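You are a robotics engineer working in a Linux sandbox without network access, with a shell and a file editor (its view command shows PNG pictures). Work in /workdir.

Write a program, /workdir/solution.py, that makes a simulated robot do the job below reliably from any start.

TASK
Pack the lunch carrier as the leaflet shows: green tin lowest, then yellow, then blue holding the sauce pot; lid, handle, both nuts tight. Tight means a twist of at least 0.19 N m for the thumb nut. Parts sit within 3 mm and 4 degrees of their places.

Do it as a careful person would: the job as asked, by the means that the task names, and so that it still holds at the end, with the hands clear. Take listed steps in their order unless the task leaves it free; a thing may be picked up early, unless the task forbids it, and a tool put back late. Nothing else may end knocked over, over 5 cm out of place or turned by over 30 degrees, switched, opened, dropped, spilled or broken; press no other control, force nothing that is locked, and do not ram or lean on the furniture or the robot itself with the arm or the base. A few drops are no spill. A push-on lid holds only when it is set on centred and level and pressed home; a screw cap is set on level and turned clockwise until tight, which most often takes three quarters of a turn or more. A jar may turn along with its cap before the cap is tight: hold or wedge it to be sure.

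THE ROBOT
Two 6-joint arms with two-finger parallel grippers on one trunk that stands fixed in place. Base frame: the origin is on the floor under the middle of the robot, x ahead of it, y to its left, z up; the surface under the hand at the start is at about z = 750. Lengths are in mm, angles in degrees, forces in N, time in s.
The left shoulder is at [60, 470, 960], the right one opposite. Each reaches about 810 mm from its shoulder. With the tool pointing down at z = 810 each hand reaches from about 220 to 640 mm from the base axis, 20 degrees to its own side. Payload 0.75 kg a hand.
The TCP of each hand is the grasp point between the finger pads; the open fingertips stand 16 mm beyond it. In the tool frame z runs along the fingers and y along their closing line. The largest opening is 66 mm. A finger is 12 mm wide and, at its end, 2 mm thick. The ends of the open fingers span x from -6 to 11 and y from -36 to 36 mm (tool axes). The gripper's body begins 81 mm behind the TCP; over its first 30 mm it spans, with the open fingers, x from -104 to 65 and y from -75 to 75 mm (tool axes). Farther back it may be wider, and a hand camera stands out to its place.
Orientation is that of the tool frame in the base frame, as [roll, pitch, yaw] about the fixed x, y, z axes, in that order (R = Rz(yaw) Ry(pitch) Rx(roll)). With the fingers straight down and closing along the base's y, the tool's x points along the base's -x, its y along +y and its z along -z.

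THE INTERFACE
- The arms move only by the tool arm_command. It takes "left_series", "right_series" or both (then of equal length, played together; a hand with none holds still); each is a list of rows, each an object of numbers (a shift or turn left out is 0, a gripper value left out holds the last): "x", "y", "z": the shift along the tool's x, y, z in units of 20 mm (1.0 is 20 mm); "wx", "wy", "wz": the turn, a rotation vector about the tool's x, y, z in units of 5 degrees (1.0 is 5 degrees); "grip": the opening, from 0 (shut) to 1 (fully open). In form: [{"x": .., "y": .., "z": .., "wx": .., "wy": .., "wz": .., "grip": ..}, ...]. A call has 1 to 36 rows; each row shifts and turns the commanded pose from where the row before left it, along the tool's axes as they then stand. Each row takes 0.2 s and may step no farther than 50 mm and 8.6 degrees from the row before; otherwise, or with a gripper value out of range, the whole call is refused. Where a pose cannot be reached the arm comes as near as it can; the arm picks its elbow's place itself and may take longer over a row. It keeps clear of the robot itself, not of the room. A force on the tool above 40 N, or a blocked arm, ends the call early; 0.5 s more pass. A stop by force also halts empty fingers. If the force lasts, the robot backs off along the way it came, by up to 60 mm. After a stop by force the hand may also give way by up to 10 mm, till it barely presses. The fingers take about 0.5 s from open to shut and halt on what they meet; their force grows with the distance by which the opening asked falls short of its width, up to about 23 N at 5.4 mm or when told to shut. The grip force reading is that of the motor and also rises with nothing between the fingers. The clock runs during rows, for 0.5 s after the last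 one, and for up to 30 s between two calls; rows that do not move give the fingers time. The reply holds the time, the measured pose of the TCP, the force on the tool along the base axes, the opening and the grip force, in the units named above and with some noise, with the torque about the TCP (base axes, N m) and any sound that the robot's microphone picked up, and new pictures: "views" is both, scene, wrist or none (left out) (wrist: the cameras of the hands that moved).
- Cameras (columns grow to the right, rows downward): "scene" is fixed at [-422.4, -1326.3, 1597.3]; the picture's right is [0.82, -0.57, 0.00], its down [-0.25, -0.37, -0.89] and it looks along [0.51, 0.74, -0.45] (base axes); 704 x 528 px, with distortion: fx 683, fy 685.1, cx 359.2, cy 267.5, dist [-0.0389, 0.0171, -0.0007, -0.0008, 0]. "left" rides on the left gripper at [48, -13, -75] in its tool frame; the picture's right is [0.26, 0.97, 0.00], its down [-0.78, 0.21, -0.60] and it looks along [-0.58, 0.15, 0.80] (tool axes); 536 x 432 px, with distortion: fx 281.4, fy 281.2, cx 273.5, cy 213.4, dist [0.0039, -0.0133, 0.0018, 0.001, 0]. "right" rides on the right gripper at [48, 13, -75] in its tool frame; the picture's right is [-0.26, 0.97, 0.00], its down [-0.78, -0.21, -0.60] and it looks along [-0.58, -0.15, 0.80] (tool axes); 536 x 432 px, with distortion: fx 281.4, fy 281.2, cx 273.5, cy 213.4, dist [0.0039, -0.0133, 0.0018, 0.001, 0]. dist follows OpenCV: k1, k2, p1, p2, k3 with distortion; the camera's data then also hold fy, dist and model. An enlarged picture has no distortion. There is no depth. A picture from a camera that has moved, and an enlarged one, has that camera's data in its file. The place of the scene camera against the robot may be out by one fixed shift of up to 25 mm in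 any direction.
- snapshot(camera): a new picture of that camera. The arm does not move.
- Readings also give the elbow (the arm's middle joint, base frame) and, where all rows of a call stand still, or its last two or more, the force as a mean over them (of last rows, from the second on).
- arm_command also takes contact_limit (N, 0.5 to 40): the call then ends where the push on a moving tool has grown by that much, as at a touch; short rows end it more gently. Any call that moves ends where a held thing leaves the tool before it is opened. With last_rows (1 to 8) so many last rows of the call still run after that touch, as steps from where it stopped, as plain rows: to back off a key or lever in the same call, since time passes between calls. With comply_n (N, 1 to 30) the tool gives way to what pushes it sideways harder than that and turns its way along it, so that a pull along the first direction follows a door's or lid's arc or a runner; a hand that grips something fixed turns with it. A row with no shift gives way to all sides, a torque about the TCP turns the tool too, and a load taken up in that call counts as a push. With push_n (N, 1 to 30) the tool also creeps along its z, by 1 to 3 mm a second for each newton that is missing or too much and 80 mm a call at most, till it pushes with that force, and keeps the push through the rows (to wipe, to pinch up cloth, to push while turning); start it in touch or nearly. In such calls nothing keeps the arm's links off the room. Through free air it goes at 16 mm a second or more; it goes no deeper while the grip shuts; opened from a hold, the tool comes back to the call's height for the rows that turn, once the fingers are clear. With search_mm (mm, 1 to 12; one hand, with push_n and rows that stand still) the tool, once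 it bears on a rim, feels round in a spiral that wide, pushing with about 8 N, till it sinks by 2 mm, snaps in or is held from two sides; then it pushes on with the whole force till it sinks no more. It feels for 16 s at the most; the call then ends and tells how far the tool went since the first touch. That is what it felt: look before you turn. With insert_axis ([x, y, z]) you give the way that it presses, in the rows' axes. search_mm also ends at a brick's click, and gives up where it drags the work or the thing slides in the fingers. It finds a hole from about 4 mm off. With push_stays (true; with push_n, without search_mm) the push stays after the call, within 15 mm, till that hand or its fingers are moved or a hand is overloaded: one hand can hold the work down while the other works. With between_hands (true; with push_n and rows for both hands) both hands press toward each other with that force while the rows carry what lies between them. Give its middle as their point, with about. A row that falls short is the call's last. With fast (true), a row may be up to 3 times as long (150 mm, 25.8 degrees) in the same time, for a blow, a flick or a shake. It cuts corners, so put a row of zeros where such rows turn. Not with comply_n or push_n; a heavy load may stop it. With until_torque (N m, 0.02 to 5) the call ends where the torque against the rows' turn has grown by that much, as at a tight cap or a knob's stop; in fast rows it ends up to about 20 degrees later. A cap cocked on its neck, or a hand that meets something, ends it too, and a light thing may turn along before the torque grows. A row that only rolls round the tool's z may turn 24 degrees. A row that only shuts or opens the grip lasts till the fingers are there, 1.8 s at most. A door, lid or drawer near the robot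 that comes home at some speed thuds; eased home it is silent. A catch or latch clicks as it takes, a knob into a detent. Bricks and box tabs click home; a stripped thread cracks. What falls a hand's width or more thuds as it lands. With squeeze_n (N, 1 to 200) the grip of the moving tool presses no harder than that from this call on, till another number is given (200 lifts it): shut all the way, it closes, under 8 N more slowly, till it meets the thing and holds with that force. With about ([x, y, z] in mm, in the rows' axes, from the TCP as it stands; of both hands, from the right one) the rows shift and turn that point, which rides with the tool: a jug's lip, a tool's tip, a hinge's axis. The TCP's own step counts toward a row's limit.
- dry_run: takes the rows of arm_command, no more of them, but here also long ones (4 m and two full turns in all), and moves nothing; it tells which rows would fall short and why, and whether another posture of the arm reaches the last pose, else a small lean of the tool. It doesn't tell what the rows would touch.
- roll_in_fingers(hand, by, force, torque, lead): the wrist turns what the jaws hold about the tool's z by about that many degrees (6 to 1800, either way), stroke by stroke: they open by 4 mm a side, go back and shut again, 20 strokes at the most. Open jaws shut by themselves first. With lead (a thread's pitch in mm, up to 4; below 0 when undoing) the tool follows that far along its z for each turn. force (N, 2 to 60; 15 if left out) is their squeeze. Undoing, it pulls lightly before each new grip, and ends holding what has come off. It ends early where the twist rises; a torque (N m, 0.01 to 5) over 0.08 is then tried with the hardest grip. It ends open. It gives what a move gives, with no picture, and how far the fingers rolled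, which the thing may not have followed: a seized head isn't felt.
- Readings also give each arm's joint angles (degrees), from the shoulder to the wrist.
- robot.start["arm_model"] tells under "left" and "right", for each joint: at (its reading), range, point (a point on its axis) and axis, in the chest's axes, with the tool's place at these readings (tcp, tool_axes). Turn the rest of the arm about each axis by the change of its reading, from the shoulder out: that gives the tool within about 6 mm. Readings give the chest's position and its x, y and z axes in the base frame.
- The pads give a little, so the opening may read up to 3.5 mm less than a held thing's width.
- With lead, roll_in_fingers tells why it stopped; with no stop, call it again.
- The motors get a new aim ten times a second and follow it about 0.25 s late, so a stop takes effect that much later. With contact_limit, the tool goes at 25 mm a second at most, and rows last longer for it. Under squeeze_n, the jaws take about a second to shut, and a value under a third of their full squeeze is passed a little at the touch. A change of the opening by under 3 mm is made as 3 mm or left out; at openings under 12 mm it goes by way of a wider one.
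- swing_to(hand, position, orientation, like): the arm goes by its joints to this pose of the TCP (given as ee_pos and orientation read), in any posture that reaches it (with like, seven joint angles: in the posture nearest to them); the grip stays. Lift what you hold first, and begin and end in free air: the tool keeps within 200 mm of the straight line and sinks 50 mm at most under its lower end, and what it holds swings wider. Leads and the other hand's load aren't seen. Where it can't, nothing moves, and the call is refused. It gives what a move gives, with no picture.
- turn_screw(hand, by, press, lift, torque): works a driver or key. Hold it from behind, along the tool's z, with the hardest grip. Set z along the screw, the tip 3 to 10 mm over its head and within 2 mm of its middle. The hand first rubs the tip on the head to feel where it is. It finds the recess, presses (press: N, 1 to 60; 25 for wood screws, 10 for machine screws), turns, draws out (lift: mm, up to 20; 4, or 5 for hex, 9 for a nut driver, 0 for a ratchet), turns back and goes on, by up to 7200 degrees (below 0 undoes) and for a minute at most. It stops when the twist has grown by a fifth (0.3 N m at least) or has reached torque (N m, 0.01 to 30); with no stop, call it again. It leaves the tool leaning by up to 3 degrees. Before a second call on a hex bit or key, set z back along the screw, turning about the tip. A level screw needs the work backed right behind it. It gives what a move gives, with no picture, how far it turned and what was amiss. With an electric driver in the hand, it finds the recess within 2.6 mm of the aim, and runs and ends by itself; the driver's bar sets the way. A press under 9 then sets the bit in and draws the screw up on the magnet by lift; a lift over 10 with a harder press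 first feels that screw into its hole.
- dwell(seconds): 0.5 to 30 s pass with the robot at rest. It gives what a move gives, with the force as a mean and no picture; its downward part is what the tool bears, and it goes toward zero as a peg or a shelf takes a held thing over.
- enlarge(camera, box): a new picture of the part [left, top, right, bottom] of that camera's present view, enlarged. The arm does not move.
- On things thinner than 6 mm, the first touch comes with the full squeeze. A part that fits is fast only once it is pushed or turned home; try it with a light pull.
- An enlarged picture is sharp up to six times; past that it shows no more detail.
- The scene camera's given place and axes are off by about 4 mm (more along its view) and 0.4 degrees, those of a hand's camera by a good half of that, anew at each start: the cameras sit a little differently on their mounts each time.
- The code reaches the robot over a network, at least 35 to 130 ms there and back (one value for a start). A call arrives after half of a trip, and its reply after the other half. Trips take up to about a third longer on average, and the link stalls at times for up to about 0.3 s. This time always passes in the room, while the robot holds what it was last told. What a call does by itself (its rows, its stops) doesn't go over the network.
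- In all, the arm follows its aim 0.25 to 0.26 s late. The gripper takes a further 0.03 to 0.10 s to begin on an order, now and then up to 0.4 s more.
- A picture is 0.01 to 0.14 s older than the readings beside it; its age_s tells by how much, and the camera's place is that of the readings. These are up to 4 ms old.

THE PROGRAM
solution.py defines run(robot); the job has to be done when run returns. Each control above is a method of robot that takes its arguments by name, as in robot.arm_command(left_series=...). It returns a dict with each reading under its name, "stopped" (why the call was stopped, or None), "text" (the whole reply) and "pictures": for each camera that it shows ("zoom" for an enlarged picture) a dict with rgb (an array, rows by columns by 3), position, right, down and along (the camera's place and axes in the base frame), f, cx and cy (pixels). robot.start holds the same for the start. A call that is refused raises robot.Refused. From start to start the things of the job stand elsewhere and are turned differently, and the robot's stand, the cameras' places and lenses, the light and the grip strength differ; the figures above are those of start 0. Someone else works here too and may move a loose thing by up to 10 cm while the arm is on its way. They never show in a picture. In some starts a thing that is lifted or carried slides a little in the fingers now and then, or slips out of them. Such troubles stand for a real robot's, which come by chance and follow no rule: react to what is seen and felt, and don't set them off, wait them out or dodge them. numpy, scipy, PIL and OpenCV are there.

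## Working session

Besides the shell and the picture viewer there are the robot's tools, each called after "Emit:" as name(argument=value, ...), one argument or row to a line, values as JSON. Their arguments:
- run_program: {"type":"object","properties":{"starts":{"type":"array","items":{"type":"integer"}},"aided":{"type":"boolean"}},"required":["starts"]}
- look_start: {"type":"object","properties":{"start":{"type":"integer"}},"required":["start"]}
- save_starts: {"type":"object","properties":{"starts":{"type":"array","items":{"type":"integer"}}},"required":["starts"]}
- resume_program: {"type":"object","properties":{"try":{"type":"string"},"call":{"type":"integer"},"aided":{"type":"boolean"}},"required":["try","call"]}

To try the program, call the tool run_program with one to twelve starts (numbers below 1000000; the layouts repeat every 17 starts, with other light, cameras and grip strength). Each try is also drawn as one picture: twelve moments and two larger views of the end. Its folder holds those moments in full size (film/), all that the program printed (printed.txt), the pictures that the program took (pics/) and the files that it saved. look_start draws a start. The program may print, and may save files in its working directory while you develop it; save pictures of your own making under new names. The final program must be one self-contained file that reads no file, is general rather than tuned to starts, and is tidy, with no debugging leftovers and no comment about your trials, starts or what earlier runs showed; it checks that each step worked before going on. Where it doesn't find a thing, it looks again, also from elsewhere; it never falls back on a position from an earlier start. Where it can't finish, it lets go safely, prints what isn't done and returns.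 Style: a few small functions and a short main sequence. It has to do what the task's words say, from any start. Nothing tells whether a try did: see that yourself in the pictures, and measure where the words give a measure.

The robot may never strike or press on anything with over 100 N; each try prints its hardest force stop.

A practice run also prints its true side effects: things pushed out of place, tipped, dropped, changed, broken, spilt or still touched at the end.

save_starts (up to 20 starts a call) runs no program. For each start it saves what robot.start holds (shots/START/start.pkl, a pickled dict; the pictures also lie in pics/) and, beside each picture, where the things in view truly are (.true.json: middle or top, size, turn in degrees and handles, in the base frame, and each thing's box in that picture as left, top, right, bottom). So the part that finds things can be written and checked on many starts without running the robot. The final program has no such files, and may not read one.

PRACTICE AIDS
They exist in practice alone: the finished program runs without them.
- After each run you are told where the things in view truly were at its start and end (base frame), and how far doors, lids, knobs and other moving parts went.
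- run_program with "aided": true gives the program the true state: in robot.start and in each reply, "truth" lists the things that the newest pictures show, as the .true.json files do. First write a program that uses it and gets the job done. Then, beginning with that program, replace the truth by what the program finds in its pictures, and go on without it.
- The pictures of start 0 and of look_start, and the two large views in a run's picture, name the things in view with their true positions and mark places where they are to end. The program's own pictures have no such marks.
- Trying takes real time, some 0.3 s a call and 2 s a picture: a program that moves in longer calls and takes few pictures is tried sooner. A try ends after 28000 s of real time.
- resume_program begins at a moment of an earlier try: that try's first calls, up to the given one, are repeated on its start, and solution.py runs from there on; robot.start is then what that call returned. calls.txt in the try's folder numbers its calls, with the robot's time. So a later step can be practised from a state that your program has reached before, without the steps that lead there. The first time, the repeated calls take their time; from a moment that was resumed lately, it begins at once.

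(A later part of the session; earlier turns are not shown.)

```bash
cd /workdir && cat src/d_*.py src/e_*.py
```

```text
# ------------------------------------------------------------------------------ the arms

UPPER, BEND, FORE, HAND = 305.85, 11.23, 300, 199.7
LOWEST = np.array([-100, -70, 20, -165, 15, -172])
HIGHEST = np.array([100, 66, 150, 165, 122, 172])
LAG = np.array([0.1, 0.9, 0.3, 0.15, 0.22, 0.2])  # by which friction holds each joint back
OPEN = 66
DIP = np.eye(6)[1]  # a degree at the shoulder, downward
ARM_DOUBT = [2, 2, 2, 3, 3, 3,  # joint zeros
             0.01, 1, 1, 1, 1, 1,  # sag of the joints under weight
             8, 8, 8, 1, 1, 1,  # seat of the arm on the trunk
             2, 2, 2, 0.3, 0.3, 0.3]  # seat of the camera on the hand


class Arm:
    def __init__(self, robot, side, belief):
        self.robot, self.side, self.belief = robot, side, belief
        self.sign = 1 if side == "right" else -1
        self.shoulder = np.array([60, -470 * self.sign, 960])
        self.errors = belief.unknowns(ARM_DOUBT)
        self.other, self.load, self.opening, self.sights = None, None, OPEN, 0
        self.read(robot.start)
        self.restart()
        self.mount = inv(self.reading) @ camera_pose(robot.start["pictures"][side])
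        self.gaze = swung(self.mount, self.mount[:3, 2], -self.mount[:3, 3], self.mount[:3, 3])

    def read(self, reply):
        roll, pitch, yaw = reply[self.side + "_orientation"]
        self.reading = pose(reply[self.side + "_ee_pos"], yaw * Z)
        self.reading = self.reading @ pose(turn=pitch * Y) @ pose(turn=roll * X)
        coarse, fine = np.delete(reply[self.side + "_joint angles"], 2), self.solve(self.reading)
        self.q = fine if abs(fine - coarse).max() < 2 else coarse
        self.width = reply[self.side + "_grip_width"]

    def restart(self):
        """Take it that the robot now aims at the pose that it reads."""
        self.aim, self.goal = self.reading, self.q
        self.way, self.bias, self.wobble = np.zeros(6), np.zeros(6), None

    def links(self, q):
        """The frames at the six joints; the last one is the tool."""
        s = self.sign
        steps = [pose(self.shoulder, s * q[0] * Z), pose(turn=(q[1] + BEND) * Y),
                 pose(UPPER * Z, (q[2] - BEND) * Y), pose(FORE * Z, s * q[3] * Z),
                 pose(turn=q[4] * Y), pose(HAND * Z, s * q[5] * Z)]
        return list(accumulate(steps, np.matmul))

    def solve(self, T):
        """Joint angles for a tool pose; out of reach the arm comes out straight."""
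        x, y, z = wrist = T[:3, 3] - HAND * T[:3, 2] - self.shoulder
        elbow = np.arccos(min(1, (wrist @ wrist - UPPER ** 2 - FORE ** 2) / (2 * UPPER * FORE)))
        lean = np.arctan2(np.hypot(x, y), z)
        lean -= np.arctan2(FORE * np.sin(elbow), UPPER + FORE * np.cos(elbow))
        yaw, lean, elbow = np.degrees([np.arctan2(y, x), lean, elbow])
        R = (pose(turn=yaw * Z) @ pose(turn=(lean + elbow) * Y)).T @ T
        a, b, c = np.degrees(np.arctan2([R[1, 2], np.hypot(*R[:2, 2]), R[2, 1]],
                                        [R[0, 2], R[2, 2], -R[2, 0]]))
        s = self.sign
        return np.array([s * yaw, lean - BEND, elbow + BEND, s * a, b, s * c])

    def slack(self, q):
        """By how much the joints truly stand beyond their readings."""
        x, links = self.belief.x[self.errors], np.array(self.links(q))
        axes = links[range(6), :3, [2, 1, 1, 2, 1, 2]]
        weight = apply(links[5], (-15, 0, -110)) - links[:, :3, 3]
        lever = axes[:, 1] * weight[:, 0] - axes[:, 0] * weight[:, 1]
        return x[:6] + x[6:12] * lever / [500, 500, 300, 90, 90, 15]

    def seat(self):
        return nudged(pose(self.shoulder), self.belief.x[self.errors[12:18]]) @ pose(-self.shoulder)

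    def tool(self, q):
        """Where the tool truly is at these joint readings."""
        return self.seat() @ self.links(q + self.slack(q))[5]

    def joints(self, T):
        """The joint readings at which the tool is truly at T, or None out of reach."""
        q = self.solve(inv(self.seat()) @ T)
        if q[2] < LOWEST[2] - 2:
            return None
        q = q - self.slack(q - self.slack(q))
        return q if (q > LOWEST).all() and (q < HIGHEST).all() else None

    def place(self, reading):
        """Where something that rides on the hand truly is now, given where it is read."""
        q, offset = self.q, inv(self.links(self.q)[5]) @ reading
        return Guess(lambda: self.tool(q) @ offset, self.errors[:18])

    @property
    def where(self):
        return self.place(self.reading)

    def camera(self, picture):
        """Where a picture was taken.  All from one halt share the same small extra error."""
        self.wobble = self.wobble or self.belief.near(pose(), 0.3, 0.05)
        seat = Guess(lambda: nudged(pose(), self.belief.x[self.errors[18:]]), self.errors[18:])
        return self.place(camera_pose(picture)) @ seat @ self.wobble

    def bodies(self, q, opening):
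        tool = self.tool(q)
        load = [(self.load.shape, tool @ self.load.local())] if self.load else []
        return [(hand_shape(round(opening)), tool), (FOREARM, self.links(q)[2]), *load]

    def call(self, name, **arguments):
        reply = getattr(self.robot, name)(**arguments)
        self.read(reply)
        self.other.read(reply)
        return reply

    def send(self, rows, **options):
        for first in range(0, len(rows), 36):
            series = {self.side + "_series": rows[first:first + 36]}
            reply = self.call("arm_command", **series, **options)
            if reply["stopped"] or "out of reach" in reply["text"]:
                self.restart()
                raise Trouble(f"the {self.side} arm stopped: {reply['stopped'] or 'out of reach'}")

    def follow(self, path, learn=1, **options):
        """Go through joint angles, a row each, aiming ahead by what friction takes.

        A share (learn) of what is still missing at the end is made up for from then on.
        """
        rows = []
        for q in path:
            self.way = np.where(abs(q - self.goal) > 0.02, np.sign(q - self.goal), self.way)
            start, self.goal = self.aim, q
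            step = six(inv(start) @ self.links(q + LAG * self.way + self.bias)[5])
            count = int(max(norm(step[:3]) / 48, norm(step[3:]) / 8.4)) + 1
            for i in range(count):
                aim = nudged(start, step * (i + 1) / count)
                row = six(inv(self.aim) @ aim) / [20, 20, 20, 5, 5, 5]
                rows.append(dict(zip(("x", "y", "z", "wx", "wy", "wz"), row.tolist())))
                self.aim = aim
        self.wobble = None
        self.send(rows + [{}], **options)
        if norm(self.reading[:3, 3] - self.links(self.goal)[5][:3, 3]) > 30:
            self.realign()
            raise Trouble(f"the {self.side} hand is held up")
        self.bias = np.clip(self.bias + learn * (self.goal - self.q), -3, 3)

    def ease(self, step):
        """Turn some joints on a little, while friction holds the others where they are."""
        self.goal, self.bias = self.q, self.bias + self.goal - self.q
        self.follow(np.linspace(self.q, self.q + step, int(abs(step).max() / 0.3) + 2)[1:], 0)

    def realign(self):
        """In free air: have the robot aim at a pose given outright, not summed up from rows."""
        self.restart()
        (a, _, _), (b, _, _), (c, d, e) = self.aim[:3, :3]
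        angles = np.degrees(np.arctan2([d, -c, b], [e, np.hypot(a, b), a])).tolist()
        self.call("swing_to", hand=self.side, position=self.aim[:3, 3].tolist(), orientation=angles)

    def line(self, start, end, stride):
        """Joint angles along a straight line of the tool."""
        step = six(inv(start) @ end)
        count = int(max(norm(step[:3]), 3 * norm(step[3:])) / stride) + 1
        path = [self.joints(nudged(start, step * (i + 1) / count)) for i in range(count)]
        if any(q is None for q in path):
            raise Trouble(f"out of the {self.side} arm's reach")
        return path

    def glide(self, T, stride=6, **options):
        self.follow(self.line(self.tool(self.goal), T, stride), **options)

    def grip(self, opening, **options):
        if opening != self.opening:
            self.opening = opening
            self.send([{"grip": opening / OPEN}], **options)

    def holds_load(self):
        return 0.5 < self.width / GRIP_WIDTH[self.load.shape] < 3

    def check_load(self):
        if self.load and not self.holds_load():
            raise Lost(self.load)


# ------------------------------------------------------------------------------ pictures

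GOOD_FIT = 0.52  # share of a shape's edges that must be found in a picture
Fit = namedtuple("Fit", "T spread share count")


def camera_pose(picture):
    T = pose(picture["position"])
    u, _, v = np.linalg.svd(np.c_[picture["right"], picture["down"], picture["along"]])
    T[:3, :3] = u @ v
    return T


def sample(image, pixels):
    return cv2.remap(image, pixels.astype(np.float32), None, cv2.INTER_LINEAR)


def slopes_of(rgb, blur):
    image = cv2.GaussianBlur(16 * np.sqrt(rgb.astype(np.float32) + 8), (0, 0), blur)
    return [cv2.Sobel(image, -1, dx, 1 - dx, scale=blur / 3.2) for dx in (1, 0)]


def grain_of(rgb, blur):
    """The direction of edges as a doubled angle, of a length up to 1 for clear edges."""
    gx, gy = slopes_of(rgb, blur)
    grain = np.dstack([(gx * gx - gy * gy).sum(2), (2 * gx * gy).sum(2)])
    return grain / (norm(grain, axis=2, keepdims=True) + 15 ** 2)


def doubled(directions):
    x, y = directions.T
    return np.c_[x * x - y * y, 2 * x * y]


def stencil(pixels, values):
    """A template to slide over an image of two channels, and where its corner lies."""
    pixels = np.round(pixels).astype(int)
    x, y = (pixels - pixels.min(0)).T
    template = np.zeros((y.max() + 1, x.max() + 1, 2), np.float32)
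    np.add.at(template, (y, x), values / len(x))
    return template, pixels.min(0)


class View:
    """An undistorted picture, where it was taken, and the bodies that may be in the way."""

    def __init__(self, picture, where, bodies):
        self.rgb, self.where, self.bodies = picture["rgb"], where, bodies
        self.f, self.centre = picture["f"], np.array([picture["cx"], picture["cy"]])
        self.size, self.T = np.array(self.rgb.shape[1::-1]), where()
        self.slopes = {blur: slopes_of(self.rgb, blur) for blur in (1, 1.6)}

    def project(self, points):
        local = apply(inv(self.T), points)
        return self.centre + self.f * local[..., :2] / np.maximum(local[..., 2:], 1)

    def ray(self, pixel):
        return self.T[:3, :3] @ np.r_[pixel - self.centre, self.f]

    def shows(self, points, own=()):
        pixels = self.project(points)
        inside = ((pixels > 3) & (pixels < self.size - 4)).all(1)
        return inside & in_sight(points, self.T[:3, 3], self.bodies, own)

    def outline(self, shape, T, seen=None):
        """The edge points of a shape that show, their pixels and their normals there."""
        points, directions = shape.edges(apply(inv(T), self.T[:3, 3]))
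        seen = self.shows(apply(T, points), [(shape, T)]) if seen is None else seen
        if seen.sum() < 30:
            raise Trouble("out of sight")
        pixels = self.project(apply(T, points[seen]))
        along = unit(self.project(apply(T, (points + directions / 10)[seen])) - pixels)
        return seen, points[seen], pixels, along[:, ::-1] * (-1, 1)

    def match(self, pixels, normals, reach):
        """How far along each normal the nearest clear edge lies, and how sure that is."""
        steps = np.arange(-reach - 1, reach + 1.1, 0.5)
        across = pixels[:, None] + steps[:, None] * normals[:, None]
        gx, gy = (sample(g, across) for g in self.slopes[1 if reach < 5 else 1.6])
        nx, ny = normals[:, None, :1], normals[:, None, 1:]
        slope, askew = norm(gx * nx + gy * ny, axis=2), norm(gy * nx - gx * ny, axis=2)
        before, here, after = slope[:, :-2], slope[:, 1:-1], slope[:, 2:]
        sure = (here >= before) & (here > after) & (here > 7) & (here > 1.8 * askew[:, 1:-1])
        sure = sure * here / (here + 25)
        best = range(len(pixels)), (sure * np.exp(-(1.5 * steps[1:-1] / reach) ** 2)).argmax(1)
        bend = np.minimum((before - 2 * here + after)[best], -1e-6)
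        fine = np.clip((before - after)[best] / bend, -1, 1) / 4
        return steps[best[1] + 1] + fine, sure[best]

    def search(self, shape, poses, reach):
        """Slide each pose over the picture by up to reach (mm); the best fitting come first."""
        eye, found = self.T[:3, 3], []
        reach = int(reach * self.f / norm(poses[0][:3, 3] - eye) / 2) + 1
        grain = np.pad(grain_of(cv2.pyrDown(self.rgb), 1.2), [(reach,) * 2] * 2 + [(0, 0)])
        for T in poses:
            _, _, pixels, normals = self.outline(shape, T)
            template, (x, y) = stencil(pixels / 2, doubled(normals))
            rows, columns = np.add(template.shape[:2], 2 * reach)
            scores = cv2.matchTemplate(grain[y:y + rows, x:x + columns], template, cv2.TM_CCORR)
            _, score, _, best = cv2.minMaxLoc(scores)
            old, new = pixels.mean(0), pixels.mean(0) + 2 * np.subtract(best, reach)
            found.append((score, swung(T, self.ray(old), self.ray(new), eye)))
        return [T for _, T in sorted(found, key=lambda item: -item[0])]

    def fit(self, shape, start):
        """Draw a pose onto the edges in the picture."""
        T, seen, prior = start, None, np.diag(np.repeat([30.0, 8.0], 3) ** -2)
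        for turn, reach in enumerate((10, 8, 6, 4, 3, 3, 2, 2)):
            seen, points, pixels, normals = self.outline(shape, T, seen if turn % 3 else None)
            miss, sure = self.match(pixels, normals, reach)
            local = inv(self.T) @ T
            pull = np.c_[self.f * normals, ((self.centre - pixels) * normals).sum(1)]
            pull = pull / apply(local, points)[:, 2:] @ local[:3, :3]
            J, step = np.c_[pull, np.radians(np.cross(points, pull))], np.zeros(6)
            for width in (0.6, 0.6, 0.3, 0.3, 0.3):
                weight = sure * (2 / reach / (1 + ((miss - J @ step) / reach / width) ** 2)) ** 2
                spread = inv(J.T * weight @ J + prior)
                step = spread @ (J.T * weight @ miss + prior @ six(inv(T) @ start))
            T = nudged(T, step)
        return Fit(T, spread, np.mean((sure > 0) & (abs(miss - J @ step) < 1)), len(miss))

    def find(self, shape, poses, reach, tries):
        """The best fit near any of the poses, if it is a good one."""
        def merit(fit):
            return (fit.share - 0.4) * fit.count

        try:
            fits = [self.fit(shape, T) for T in self.search(shape, poses, reach)[:tries] + poses[:1]]
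            best = max(*fits, self.fit(shape, max(fits, key=merit).T), key=merit)
        except Trouble:
            return None
        return best if best.share > GOOD_FIT else None

    def misfit(self, where, fit):
        """How far a guess is from a fit in this picture, in standard errors."""
        depth = np.r_[0.002 * apply(inv(fit.T), self.T[:3, 3]), 0, 0, 0]
        spread = 2 * fit.spread + np.outer(depth, depth) + np.diag(np.repeat([0.1, 0.15], 3) ** 2)
        scale, seen, camera = inv(np.linalg.cholesky(spread)), inv(fit.T) @ self.T, self.where
        return (lambda: scale @ six(seen @ inv(camera()) @ where())), (camera @ where).index


def in_sight(points, eye, bodies, own=()):
    """Which points no body hides from the eye; own bodies are those they lie on."""
    clear, middle = np.ones(len(points), bool), points.mean(0)
    size, ray = norm(points - middle, axis=1).max(), middle - eye
    for grow, group in ((-0.25, own), (1.5, bodies)):
        for shape, T in group:
            off = apply(T, shape.middle) - eye
            if norm(off - ray * np.clip(off @ ray / (ray @ ray), 0, 1)) < size + shape.size:
                clear &= ~shape.hides(apply(inv(T), points), apply(inv(T), eye), grow)
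    return clear


def share_in_view(camera, subject, bodies, own=()):
    """How much of the edges of a subject (shape and pose) a hand's camera would see."""
    (shape, T), eye = subject, camera[:3, 3]
    points = apply(T, shape.edges(apply(inv(T), eye))[0][::5])
    x, y, z = apply(inv(camera), points).T
    return np.mean((abs(x) < 0.85 * z) & (abs(y) < 0.7 * z) & in_sight(points, eye, bodies, own))
```

```bash
cd /workdir && cat src/f_*.py src/g_*.py src/h_*.py
```

```text
# ---------------------------------------------------------------- the workplace as a whole

CLEAR = 18  # kept from everything on the way
SPARE = 4  # kept from other things by the fingers at work
LIFT = 50  # from where the hand takes a last look and comes straight down
REST = np.array([5, -12, 100, 0, 75, 0])


class Lost(Trouble):
    """A thing is not where it should be."""

    def __init__(self, thing):
        super().__init__(f"lost the {thing.name}")
        self.thing = thing


class Thing:
    def __init__(self, name, shape, hue=None):
        self.name, self.shape, self.hue = name, shape, hue
        self.local, self.holder, self.flat, self.sights = None, None, False, 0

    @property
    def where(self):
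        return self.holder.where @ self.local if self.holder else self.local


class World:
    def __init__(self, robot):
        self.robot, self.belief, self.dice = robot, Belief(), np.random.default_rng(0)
        self.arms = left, right = [Arm(robot, side, self.belief) for side in ("left", "right")]
        left.other, right.other = right, left
        self.board, self.frame = Thing("board", BOARD), Thing("frame", FRAME)
        self.parts = [Thing("green tin", TIN, 135), Thing("yellow tin", TIN, 45),
                      Thing("blue tin", TIN, 215), Thing("sauce pot", POT, 0), Thing("lid", LID),
                      Thing("handle", HANDLE), Thing("nut", NUT, 42), Thing("nut", NUT, 42)]
        self.things = [self.frame, *self.parts]

    def put(self, thing, T, holder=None):
        """From now on the thing is about at T, and rides with its holder."""
        thing.local = self.belief.near(inv(holder.where()) @ T if holder else T, 15, 15)
        thing.holder, thing.flat, thing.sights = holder, False, 0

    def missing(self, shape=None):
        return [t for t in self.things if not t.local and shape in (None, t.shape)]

    def stacked(self):
        return [thing for thing in self.parts if isinstance(thing.holder, Thing)]

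    def base(self, part):
        """What a part is fitted to."""
        return self.parts[2] if part.shape is POT else self.frame

    def hollow(self, thing):
        """What does not hide a thing, though it may be all round it."""
        return [self.base(thing)] if thing and thing.shape is POT else []

    @contextmanager
    def imagining(self, gone):
        """Plan for a while as if some things were not there."""
        things, self.things = self.things, [t for t in self.things if t not in gone]
        yield
        self.things = things

    def board_pose(self):
        return self.board.where() if self.board.local else pose((440, 0, BOARD_TOP))

    def bodies(self, *without):
        """The shapes and poses of all things and arms but the given ones."""
        known = [t for t in self.things if t.local and t not in without]
        arms = [arm.bodies(arm.q, arm.width)[:2] for arm in self.arms if arm not in without]
        return sum(arms, [(thing.shape, thing.where()) for thing in known])

    def cloud(self, *without):
        skins = [apply(T, shape.skin) for shape, T in self.bodies(*without)]
        return np.vstack([np.zeros((0, 3)), *skins])

    def clearance(self, bodies, cloud, fingertips=True):
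        """How far bodies are from a cloud, the table, the trunk and what is behind the board."""
        points = np.vstack([apply(T, shape.skin) for shape, T in bodies])
        points = points[fingertips | (norm(points - bodies[0][1][:3, 3], axis=1) > 45)]
        x, y, z = apply(inv(self.board_pose()), points).T
        behind = x - BOARD_HALF[0] - 0.4 * z
        leaflet = np.max([abs(y) - 200, 20 - behind, z - 250], axis=0)
        trunk = np.maximum(points[:, 0] - 205, points[:, 2] - 835)
        room = np.min([z, leaflet, 100 - behind, trunk])
        return min(room, *(shape.gap(T, cloud) for shape, T in bodies))


def sweep(arm, start, end):
    """Joint angles from one posture to another that keep what the hand holds upright."""
    count = int(abs((end - start) / [3, 3, 4, 6, 6, 6]).max()) + 1
    path = list(np.linspace(start, end, count + 1)[1:])
    if arm.load:
        ups = np.linspace(arm.links(start)[5][2, :3], arm.links(end)[5][2, :3], count + 1)[1:]
        for i, up in enumerate(ups):
            *_, wrist, tool = arm.links(path[i])
            path[i] = arm.solve(swung(tool, tool[:3, :3] @ up, Z, wrist[:3, 3]))
    return path


def lifted(arm, q, height):
    """The posture with the hand higher, and drawn in where the arm is too short for that."""
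    T = raised(arm.links(q)[5], height)
    wrist = T[:3, 3] - HAND * T[:3, 2] - arm.shoulder
    return arm.solve(pose(-unit(wrist) * max(0, norm(wrist) - 602)) @ T) if height else q


def ways(world, arm, goal):
    """Ever longer lists of postures to go by: rising, crossing over and coming down."""
    for middle in ([], [REST]):
        for height in (0, 90, 130, 170, 220, 280, 340, 400)[4 if world.missing() else 0:]:
            up, down = (lifted(arm, q, max(0, BOARD_TOP + height - arm.links(q)[5][2, 3]))
                        for q in (arm.goal, goal))
            if not (middle and arm.load):
                yield [arm.goal, up, *middle, down, goal]


def route(world, arm, goal):
    """The first clear way to a posture, or else the clearest that will do, or None.

    Right above its two ends, a way may be as narrow as it is at those ends.
    """
    cloud = world.cloud(arm, arm.load)

    def gap(q):
        bodies = arm.bodies(q, arm.width)
        return world.clearance(bodies, cloud), apply(bodies[0][1], [60 * X, -60 * X])[:, :2]

    def margin(q):
        room, place = gap(q)
        return room - min(CLEAR, *(max(r, 2) - 2 + abs(place - p).max() / 6 for r, p in ends))

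    ends, best, least = [gap(arm.goal), gap(goal)], None, -6
    for stops in ways(world, arm, goal):
        path = [q for a, b in zip(stops, stops[1:]) for q in [*sweep(arm, a, b), b] if a is not b]
        if abs(np.diff([arm.goal, *path], axis=0)).max() < 25:
            margins = list(takewhile(lambda m: m > least, map(margin, path)))
            if len(margins) == len(path):
                best, least = path, min(margins)
        if least > 0:
            break
    return best


def travel(world, arm, goal):
    path = route(world, arm, goal)
    if path is None:
        raise Trouble(f"no clear way for the {arm.side} arm")
    arm.follow(path)


def park(world, arm):
    if abs(arm.goal - REST).max() > 3:
        travel(world, arm, REST)


# ------------------------------------------------------------------------------- looking


def face(world, arm, centre, subjects, heights, distances, merit=lambda q, eye: 0):
    """Bring a hand's camera to where it sees much of the subjects (thing and pose) at a centre.

    heights is the range of angles above the table; merit may favour some postures or places.
    """
    cloud, bodies = world.cloud(arm), world.bodies(arm, *(thing for thing, _ in subjects))
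    subjects, choices = [(thing.shape, T) for thing, T in subjects], []
    low, high = np.transpose([(0, 360), heights, (0, 360), distances])
    for bearing, height, roll, distance in world.dice.uniform(low, high, (3000, 4)):
        camera = pose(centre, bearing * Z) @ pose(turn=(90 + height) * Y)
        camera = camera @ pose(-distance * Z, roll * Z)
        q = arm.joints(camera @ inv(arm.gaze))
        if q is None or q[2] < 32 or q[4] < 25 or world.clearance(arm.bodies(q, OPEN), cloud) < 40:
            continue
        others = bodies + arm.bodies(q, OPEN)[:1]
        shows = sum(np.log(share_in_view(camera, s, others, subjects) + 0.01) for s in subjects)
        choices.append((shows + merit(q, camera[:3, 3]) - abs(q - arm.goal).max() / 500, q))
        if len(choices) == 70:
            break
    for _, q in sorted(choices, key=lambda choice: -choice[0])[:8]:
        path = route(world, arm, q)
        if path:
            arm.follow(path + [q])
            return arm.grip(OPEN)
    raise Trouble(f"the {arm.side} hand finds no place to look from")


def snap(world, arm, thing=None, T=None, margin=0):
    """A picture from a hand: the whole view, or enlarged on the thing if it were at T."""
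    lens = world.robot.start["pictures"][arm.side]
    size = np.array(lens["rgb"].shape[1::-1])
    corner, zoom = np.zeros(2), 1
    if thing:
        local = apply(inv(arm.where() @ arm.mount) @ T, thing.shape.skin)
        scale = lens["f"] / np.maximum(local[:, 2:], 30)
        pixels = np.clip((lens["cx"], lens["cy"]) + scale * local[:, :2], 0, size)
        zoom = np.clip((size / (np.ptp(pixels, axis=0) + 2 * margin * scale.mean())).min(), 1, 6)
        corner = np.clip((pixels.min(0) + pixels.max(0) - size / zoom) / 2, 0, size - size / zoom)
    box = np.round([*corner, *(corner + size / zoom)]).tolist()
    picture = world.robot.enlarge(camera=arm.side, box=box)["pictures"]["zoom"]
    return View(picture, arm.camera(picture), world.bodies(thing, *world.hollow(thing)))


def note(world, arm, thing, view, fit):
    """Take in a sighting, as of a thing that has moved if it does not agree with those before."""
    if not (thing.local and world.belief.accept(*view.misfit(thing.where, fit))):
        world.put(thing, fit.T, thing.holder)
        world.belief.accept(*view.misfit(thing.where, fit))
    if not thing.holder and not thing.flat:
        where = thing.where
        thing.flat = world.belief.accept(
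            lambda: (where()[2, [0, 1, 3]] - (0, 0, BOARD_TOP)) / (0.001, 0.001, 0.15),
            where.index, surprise=25)
    thing.sights += 1
    arm.sights += 1
    return True


def look(world, arm, thing, reach=12):
    """Look for a thing within some mm of where it should be; tells whether it was seen."""
    view, shape = snap(world, arm, thing, thing.where(), reach), thing.shape
    turns = [0 * Z, *(degrees * axis for degrees in (-5, 5) for axis in (X, Y, Z))]
    poses = [thing.where() @ pose(shape.middle, turn) @ pose(-shape.middle) for turn in turns]
    fit = view.find(shape, poses, reach, 2)
    return bool(fit) and note(world, arm, thing, view, fit)


def measure(world, arm, things):
    """Look at things anew from two sides at least, until their sightings agree."""
    centre, sides = apply(things[0].where(), things[0].shape.middle), []
    heights = (42, 65) if world.hollow(things[0]) else (20, 55)
    for thing in things:
        world.put(thing, thing.where(), thing.holder)

    def apart(_, eye):
        side = unit((eye - centre) * (1, 1, 0))
        return 2.5 * min([0.85] + [norm(np.cross(side, other)) for other in sides[-2:]])

    for _ in range(5):
        subjects = [(thing, thing.where()) for thing in things]
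        face(world, arm, centre - 20 * Z, subjects, heights, (240, 360), apart)
        sides.append(unit(((arm.where() @ arm.gaze)[:3, 3] - centre) * (1, 1, 0)))
        if all([look(world, arm, t) for t in things]) and all(t.sights > 1 for t in things):
            return
        arm.other.check_load()
    raise Lost(min(things, key=lambda thing: thing.sights))


# ------------------------------------------------------------------------------- finding

MAP_CORNER, MAP_SIZE, MAP_STEP = np.array([130, -680]), (680, 320), 2
SEEN_FROM_ABOVE = {
    TIN: (Shape().circle(51, 42), None), LID: (Shape().circle(52, 8), None),
    FRAME: (Shape().circle(56, 5), None),
    HANDLE: (Shape().slab(oblong(-79, 79, 10), 6, 8).circle(4, 8, 68).circle(4, 8, -68), None),
    POT: (Shape().circle(18, 21), -25), NUT: (Shape().circle(13, 10), 50),
}


def top_view(view, height):
    """The picture as a map of the plane at that height over the board; blank where not seen."""
    y, x = np.indices(MAP_SIZE) * MAP_STEP + MAP_CORNER[::-1, None, None]
    view.T = view.where()
    pixels = view.project(np.dstack([x, y, np.full(MAP_SIZE, BOARD_TOP + height)]))
    inside = ((pixels > 0) & (pixels < view.size - 1)).all(2, keepdims=True)
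    return np.where(inside, sample(view.rgb, pixels), np.nan)


def slide(image, points, values):
    """The mean agreement of a map with values at points, for each place of their origin."""
    template, corner = stencil(points / MAP_STEP, values)
    edges = [(-c, c + n - 1) for c, n in zip(corner[::-1], template.shape)]
    image = np.pad(np.nan_to_num(image).astype(np.float32), [*edges, (0, 0)])
    return cv2.matchTemplate(image, template, cv2.TM_CCORR)


def yellow_oblong(images):
    """The pose at which the board's outline best borders on less yellow surroundings."""
    rises = np.array([np.dstack(slopes_of(image, 3)) for image in images])
    rises /= norm(rises, axis=3, keepdims=True) + 30
    rises = np.nansum(rises, 0) / (np.isfinite(rises).sum(0) + 0.5)
    fits = []
    for yaw in np.arange(-15, 15.1, 0.75):
        turn = pose(turn=yaw * Z)
        points, inward = apply(turn, BOARD.skin), apply(turn, np.cross(Z, BOARD.wires[:, 3:6]))
        _, score, _, place = cv2.minMaxLoc(slide(rises, points[:, :2], inward[:, :2]))
        fits.append((score, yaw, place))
    _, yaw, place = max(fits)
    return pose((*(MAP_CORNER + np.multiply(place, MAP_STEP)), BOARD_TOP), yaw * Z)


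def find_board(views):
    """A second pass leaves out what is much duller than the board, such as the table's edge."""
    images = [np.maximum(top_view(view, 0) @ (0, 1, -0.8), 0) for view in views]
    x, y = ((yellow_oblong(images)[:2, 3] - MAP_CORNER) / MAP_STEP).astype(int)
    middles = [np.r_[0, i[max(y - 150, 0):y + 150, max(x - 40, 0):x + 40].flat] for i in images]
    return yellow_oblong([np.maximum(i, 0.65 * np.nanmedian(m)) for i, m in zip(images, middles)])


def tint(rgb):
    """Hue as the angle of a complex number, and strength of colour as its length."""
    return rgb @ np.exp(2j * np.pi / 3 * np.arange(3)) / (rgb.max(-1) + 20)


def hunches(view, shape):
    """Places in a picture that look like the shape from above, the likeliest first."""
    outline, hue = SEEN_FROM_ABOVE[shape]
    image = top_view(view, outline.skin[0, 2])
    grain, scores = grain_of(image, 1.2), 0
    for yaw in range(0, 180, 5 if shape is HANDLE else 180):
        turn = pose(turn=yaw * Z)[:2, :2].T
        normals = -doubled(outline.wires[:, 3:5] @ turn)
        scores = np.maximum(scores, slide(grain, outline.wires[:, :2] @ turn, normals))
    colour = tint(cv2.GaussianBlur(np.nan_to_num(image), (0, 0), 3))
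    if shape is not TIN:
        like = 0.5 - abs(colour) if hue is None else np.real(colour * np.exp(-1j * np.radians(hue)))
        scores = scores * np.clip(0.4 + 2 * like, 0, 1)
    peaks = np.argwhere((scores == cv2.dilate(scores, np.ones((21, 21)))) & (scores > 0.25))
    return [(scores[y, x], np.r_[MAP_CORNER + MAP_STEP * np.array([x, y]), BOARD_TOP])
            for y, x in sorted(peaks, key=lambda peak: -scores[tuple(peak)])]


def attitudes(shape, place):
    """The ways in which a thing may lie at a place."""
    if shape not in (NUT, POT):
        return [pose(place, yaw * Z) for yaw in range(0, 180, 4)]
    turns = [0 * X, 180 * X, *np.vstack([ring(tilt, 0, count=12) for tilt in (22, 45, 90)])]
    return [pose(place + shape.middle, turn) @ pose(-shape.middle) for turn in turns]


def hue_fits(view, thing, T):
    """Whether the thing's paint has its colour: on the lugs and wall of a tin, else all over."""
    if thing.hue is None:
        return True
    points = np.r_[ring(9, 14), ring(13, 9)] if thing.shape is NUT else ring(12, 23)
    if thing.shape is TIN:
        points = np.r_[ring(7.5, 35, ROD_X), ring(7.5, 35, -ROD_X), ring(52, 15), ring(52, 30)]
    points = apply(T, points)
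    colours = tint(sample(view.rgb, view.project(points)[None])[0].astype(float))
    colour = colours[view.shows(points, [(thing.shape, T)])].sum()
    return abs(np.angle(colour * np.exp(-1j * np.radians(thing.hue)), deg=True)) < 30


def identify(world, arm, wanted, place):
    """Look closely at a place for one of the wanted things, all of one shape."""
    shape = wanted[0].shape
    view = snap(world, arm, wanted[0], pose(place), 20)
    fit = view.find(shape, attitudes(shape, place), 16, 5)
    if fit and abs(apply(fit.T, shape.skin)[:, 2].min() - BOARD_TOP) < 10 + 20 / (1 + arm.sights):
        for thing in wanted:
            if hue_fits(view, thing, fit.T):
                return note(world, arm, thing, view, fit)
    return False


def scan(world, arm, centre, shapes):
    """Look down on a part of the table for missing things of these shapes."""
    face(world, arm, centre, [(world.board, world.board_pose())], (65, 90), (370, 430))
    view = snap(world, arm)
    check_some(world, arm, 1)
    for shape in shapes:
        view.bodies, tries = world.bodies(), 0
        for score, place in hunches(view, shape) if world.missing(shape) else []:
            beside = abs(apply(inv(world.board_pose()), place)[:2]) - BOARD_HALF
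            near = norm(place - centre) < 330 and (beside.max() < 70 or not world.board.local)
            likely = score > (0.3 if shape in (NUT, POT) else 0.45) + 0.03 * tries
            shows = view.shows(place + ring(shape.size / 2, 8)).mean() > 0.8
            if world.missing(shape) and near and likely and shows and tries < 3:
                identify(world, arm, world.missing(shape), place)
                tries += 1
    return view


def search(world, around=None):
    """Scan the board, from ever new places, until all things are found."""
    first = 0 if around is None else apply(inv(world.board_pose()), around)[1]
    for along in [first, *sorted((-330, -120, 120, 330), key=lambda y: abs(y - first))] * 3:
        if not world.missing():
            return
        centre = apply(world.board_pose(), (0, along, 0))
        arm = min(world.arms, key=lambda a: norm(a.shoulder - centre))
        park(world, arm.other)
        scan(world, arm, centre, SEEN_FROM_ABOVE)
    if world.missing():
        raise Trouble("cannot find: " + ", ".join(thing.name for thing in world.missing()))


def check_some(world, arm, count):
    """Look at some of the large known things in view, to learn how the camera truly stands."""
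    camera = arm.where() @ arm.gaze
    ranked = []
    for thing in world.things:
        if thing.local and thing.shape.size > 50:
            subject = thing.shape, thing.where()
            share = share_in_view(camera, subject, world.bodies(thing))
            ranked.append((share - norm(camera[:3, 3] - subject[1][:3, 3]) / 1500, thing))
    for rank, thing in sorted(ranked, key=lambda item: -item[0])[:count]:
        if rank > 0.45:
            look(world, arm, thing, 12 + 40 / (1 + arm.sights / 3))


def calibrate(world, arm):
    """Look at the things from postures as unlike as can be."""
    large = [thing for thing in world.things if thing.shape in (TIN, LID, FRAME)]
    near = sorted(large, key=lambda thing: norm(thing.where()[:3, 3] - arm.shoulder))[:3]
    visited = [arm.goal]
    for thing in near + near[1::-1]:
        T = thing.where()
        face(world, arm, apply(T, thing.shape.middle), [(thing, T)], (30, 85), (200, 330),
             lambda q, _: min(norm((q - p) / [60, 60, 80, 60, 50, 120]) for p in visited))
        visited.append(arm.goal)
        check_some(world, arm, 2)
    park(world, arm)


def survey(world):
    """Find the board and all things, and learn the errors of both arms."""
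    views = []
    for arm in world.arms:
        park(world, arm)
        arm.realign()
    for arm in world.arms:
        for y in (340, 110):
            centre = apply(world.board_pose(), (0, -y * arm.sign, 0))
            views.append(scan(world, arm, centre, (TIN, FRAME, LID)))
        park(world, arm)
    world.put(world.board, find_board(views))
    search(world)
    for arm in world.arms:
        park(world, arm.other)
        calibrate(world, arm)
    world.put(world.board, find_board(views))
```

```bash
cd /workdir && cat src/i_*.py src/j_*.py
```

```text
# ------------------------------------------------------------------------------ planning

ROD_REACH = 556  # from a shoulder, with the hand upright over the end of a rod
Hold = namedtuple("Hold", "arm grasp worth place roll", defaults=(0, None, None))


@lru_cache(None)
def grasps(shape):
    """Tool poses in a thing's own frame, the most upright ones first."""
    if shape is TIN:
        bearings = [b for b in range(0, 360, 15) if 40 < b % 180 < 140]
        holds = [(apply(pose(turn=b * Z), (51, 0, 35)), b + 90) for b in bearings]
    elif shape is FRAME:
        holds = [((x, 0, 125), yaw) for x in (ROD_X, -ROD_X) for yaw in (90, 70, 110)]
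    elif shape is LID:
        holds = [((66, 0, 14.5), 0), ((-66, 0, 14.5), 0)]
    elif shape is HANDLE:
        holds = [((0, 0, 36), 0)]
    else:
        holds = [((0, 0, 12.5 if shape is NUT else 20), yaw) for yaw in range(0, 180, 15)]
    pad = pose((0 if shape is NUT else 2.5, 0, 8), 180 * X)
    return [pose(point, (yaw + flip) * Z) @ pose(turn=lean * Y) @ inv(pad)
            for lean in (0, 15, -15, 30, -30, 44, -44) for point, yaw in holds for flip in (0, 180)]


def opening_for(shape):
    return GRIP_WIDTH[shape] + (14 if shape in (NUT, POT) else 20)


def room_for(world, arm, shape, tool, height, cloud):
    """The room (mm) left to a hand that comes straight down from a height to a pose."""
    hand, room = hand_shape(round(opening_for(shape))), 12
    for h in np.linspace(height, 0, 2 + int(height / 60)):
        q = arm.joints(raised(tool, h))
        if q is None or room < SPARE:
            return 0
        bodies = [(hand, raised(tool, h)), (FOREARM, arm.links(q)[2])]
        stretch = (UPPER + FORE) * (1 - np.cos(np.radians(q[2] - BEND) / 2)) / 3
        room = min(room, stretch, world.clearance(bodies, cloud, False), *q - LOWEST, *HIGHEST - q)
    return room


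def all_holds(world, thing):
    return [Hold(arm, grasp) for arm in world.arms for grasp in grasps(thing.shape)]


def usable(world, thing, holds, places, height=LIFT):
    """Those of the holds that serve with the thing at any of the places, the best first."""
    cloud, found = world.cloud(thing, *world.arms), []
    for (arm, grasp, worth, _, old_roll), T in product(holds, places):
        room = room_for(world, arm, thing.shape, T @ grasp, height, cloud)
        if room >= SPARE:
            roll = arm.solve(T @ grasp)[5]
            twist = 0 if old_roll is None else abs(roll - old_roll)
            worth -= 40 / room + angle(grasp[:3, 2], -Z) / 15 + (twist / 110) ** 2
            found.append(Hold(arm, grasp, worth, T, roll))
    return sorted(found, key=lambda hold: -hold.worth)


def standing(thing):
    """The pose by which to take a thing.  A small round one rights itself when it is set down."""
    T = thing.where()
    if thing.shape.size > 50:
        return T
    return swung(T, T[:3, 2], Z, apply(T, thing.shape.middle))


def takes(world, thing):
    """The holds by which a thing can be taken from where it lies, the best first."""
    T, up = standing(thing), thing.where()[:3, 2]
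    square = [hold for hold in all_holds(world, thing) if abs((T @ hold.grasp)[:3, 1] @ up) < 0.16]
    return usable(world, thing, square, [T])


def footprint(shape, poses):
    """The centres and radii of circles that cover the shape at each of the poses."""
    along = np.array([0, -66, -44, -22, 22, 44, 66] if shape.size > 50 else [0])
    radii = np.where(along == 0, max(shape.skin[:, 1].max(), 15), 15)
    return poses[..., None, :2, 3] + along[:, None] * poses[..., None, :2, 0], radii


def overlap(shape, poses, other, T):
    """At which poses a shape would be too near another for the fingers."""
    (a, radii), (b, other_radii) = footprint(shape, poses), footprint(other, T)
    gaps = norm(a[..., None, :] - b, axis=-1) - radii[:, None] - other_radii
    return gaps.min((-1, -2)) < 18


@lru_cache(None)
def board_grid(shape):
    yaws = range(0, 360, 15 if shape.size > 50 else 45)
    grid = product(range(-80, 81, 8), range(-400, 401, 16), yaws)
    poses = np.array([pose((x, y, 0), yaw * Z) for x, y, yaw in grid])
    centres, radii = footprint(shape, poses)
    return poses[(abs(centres) + 0.6 * radii[:, None] < BOARD_HALF - (8, 25)).all((1, 2))]


def spots(world, thing):
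    """Poses for a thing all over the board, and how many other things are in the way of each."""
    poses = world.board_pose() @ board_grid(thing.shape)
    others = world.bodies(thing, *world.arms, *world.stacked())
    return poses, sum(overlap(thing.shape, poses, *other) for other in others)


def in_the_way(world, thing, T):
    loose = [t for t in world.things if t is not thing and not t.holder]
    return [t for t in loose if overlap(thing.shape, T, t.shape, t.where())]


def reach(arm, poses):
    return norm(poses[..., :2, 3] - apply(arm.seat(), arm.shoulder)[:2], axis=-1)


def detour(thing, poses):
    """A cost for how far a thing has to be carried and turned."""
    T = thing.where()
    turn = 1 - poses[:, :3, 0] @ T[:3, 0]
    return norm(poses[:, :3, 3] - T[:3, 3], axis=1) / 400 + turn / 2


def cheapest(poses, costs):
    """Poses by rising cost, leaving out those very like one given before."""
    costs = np.array(costs, float)
    while costs.min() < 100:
        T = poses[costs.argmin()]
        yield T
        costs[norm(apply(T, 60 * X) - poses[:, :3] @ (60, 0, 0, 1), axis=1) < 22] += 0.5
        costs[(poses == T).all((1, 2))] = np.inf


def rods_in_reach(world, poses, spare):
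    ends = [poses @ pose(x * X) for x in (ROD_X, -ROD_X)]
    nearer = np.min([[reach(arm, T) for T in ends] for arm in world.arms], 0)
    return nearer.max(0) < ROD_REACH - spare


# ------------------------------------------------------------------------------ handling


def go_to(world, arm, T):
    q = arm.joints(T)
    if q is None:
        raise Trouble(f"out of the {arm.side} arm's reach")
    travel(world, arm, q)
    arm.check_load()


def trim(arm, miss, across, along):
    """Ease the tool on until it misses by no more than so many mm across and in height.

    miss gives the sideways misses and, last, that in height.  The wrist, which has little
    friction, makes up for the former, and the shoulder for the latter.
    """
    for attempt in range(20):
        error, patience = miss(arm.q), 1.05 ** attempt
        level = abs(error[-1]) < along * patience
        if level and abs(error[:-1]).max() < across * patience:
            return
        J = np.transpose([(miss(arm.q + joint / 10) - error) * 10 for joint in np.eye(6)])
        step, wrist = DIP * (0 if level else -0.85 * error[-1] / J[-1, 1]), J[:-1, 3:]
        step[3:] = inv(wrist.T @ wrist + 0.1 * np.eye(3)) @ -wrist.T @ (error + J @ step)[:-1]
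        arm.ease(np.clip(step, -2, 2))
        arm.check_load()
    raise Trouble(f"the {arm.side} hand does not get to its place")


def come_down(arm, T):
    """Bring the empty fingers down to a pose."""
    arm.glide(raised(T, 20), 6)
    arm.glide(raised(T, 1), 4, learn=0)
    trim(arm, lambda q: apply(arm.tool(q) - T, 10 * Z), 1, 1.3)


def pick(world, thing, hold):
    """Take a last look at a thing, grip it and lift it."""
    arm, planned = hold.arm, standing(thing) @ hold.grasp
    park(world, arm.other)
    arm.grip(opening_for(thing.shape))
    go_to(world, arm, raised(planned, LIFT))
    if not look(world, arm, thing):
        raise Lost(thing)
    tool = standing(thing) @ hold.grasp
    if norm(six(inv(planned) @ tool)) > 8:
        raise Trouble(f"the {thing.name} has moved")
    come_down(arm, tool)
    arm.grip(0)
    arm.load = thing
    world.put(thing, thing.where(), arm)
    arm.check_load()
    arm.glide(raised(tool, 25))
    arm.glide(raised(tool, LIFT))
    arm.check_load()


def release(world, arm, thing, holder=None):
    arm.load = None
    world.put(thing, thing.where(), holder)
    arm.grip(opening_for(thing.shape))


def set_down(world, arm, tool):
    """Bring the tool to a pose at which its load stands on the board, and let go."""
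    thing = arm.load
    go_to(world, arm, raised(tool, LIFT))
    arm.glide(raised(tool, 15))
    arm.glide(raised(tool, -1), 3, learn=0)
    arm.check_load()
    release(world, arm, thing)
    arm.glide(raised(tool, LIFT), 8)
    T = thing.where()
    T = swung(T, T[:3, 2], Z, apply(T, thing.shape.middle))
    world.put(thing, raised(T, BOARD_TOP - T[2, 3]))
    if not look(world, arm, thing):
        raise Lost(thing)


def shift(world, thing, cost, suits=lambda T: True, patience=40):
    """Take a step toward having a thing at the cheapest spot on the board that suits.

    That is to move it there, or first to move away what lies there.  False if neither can be done.
    """
    holds = takes(world, thing)
    poses, crowd = spots(world, thing)
    for T in islice(cheapest(poses, cost(poses, crowd) + detour(thing, poses)), patience):
        blockers = in_the_way(world, thing, T)
        with world.imagining(blockers):
            moves = usable(world, thing, holds, [T])
            if not (moves and suits(T)):
                continue
        if not blockers:
            pick(world, thing, moves[0])
            set_down(world, moves[0].arm, T @ moves[0].grasp)
            return True
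        if shift(world, blockers[0],
                 lambda others, n: 100 * (n + overlap(blockers[0].shape, others, thing.shape, T))):
            return True
    return False
```

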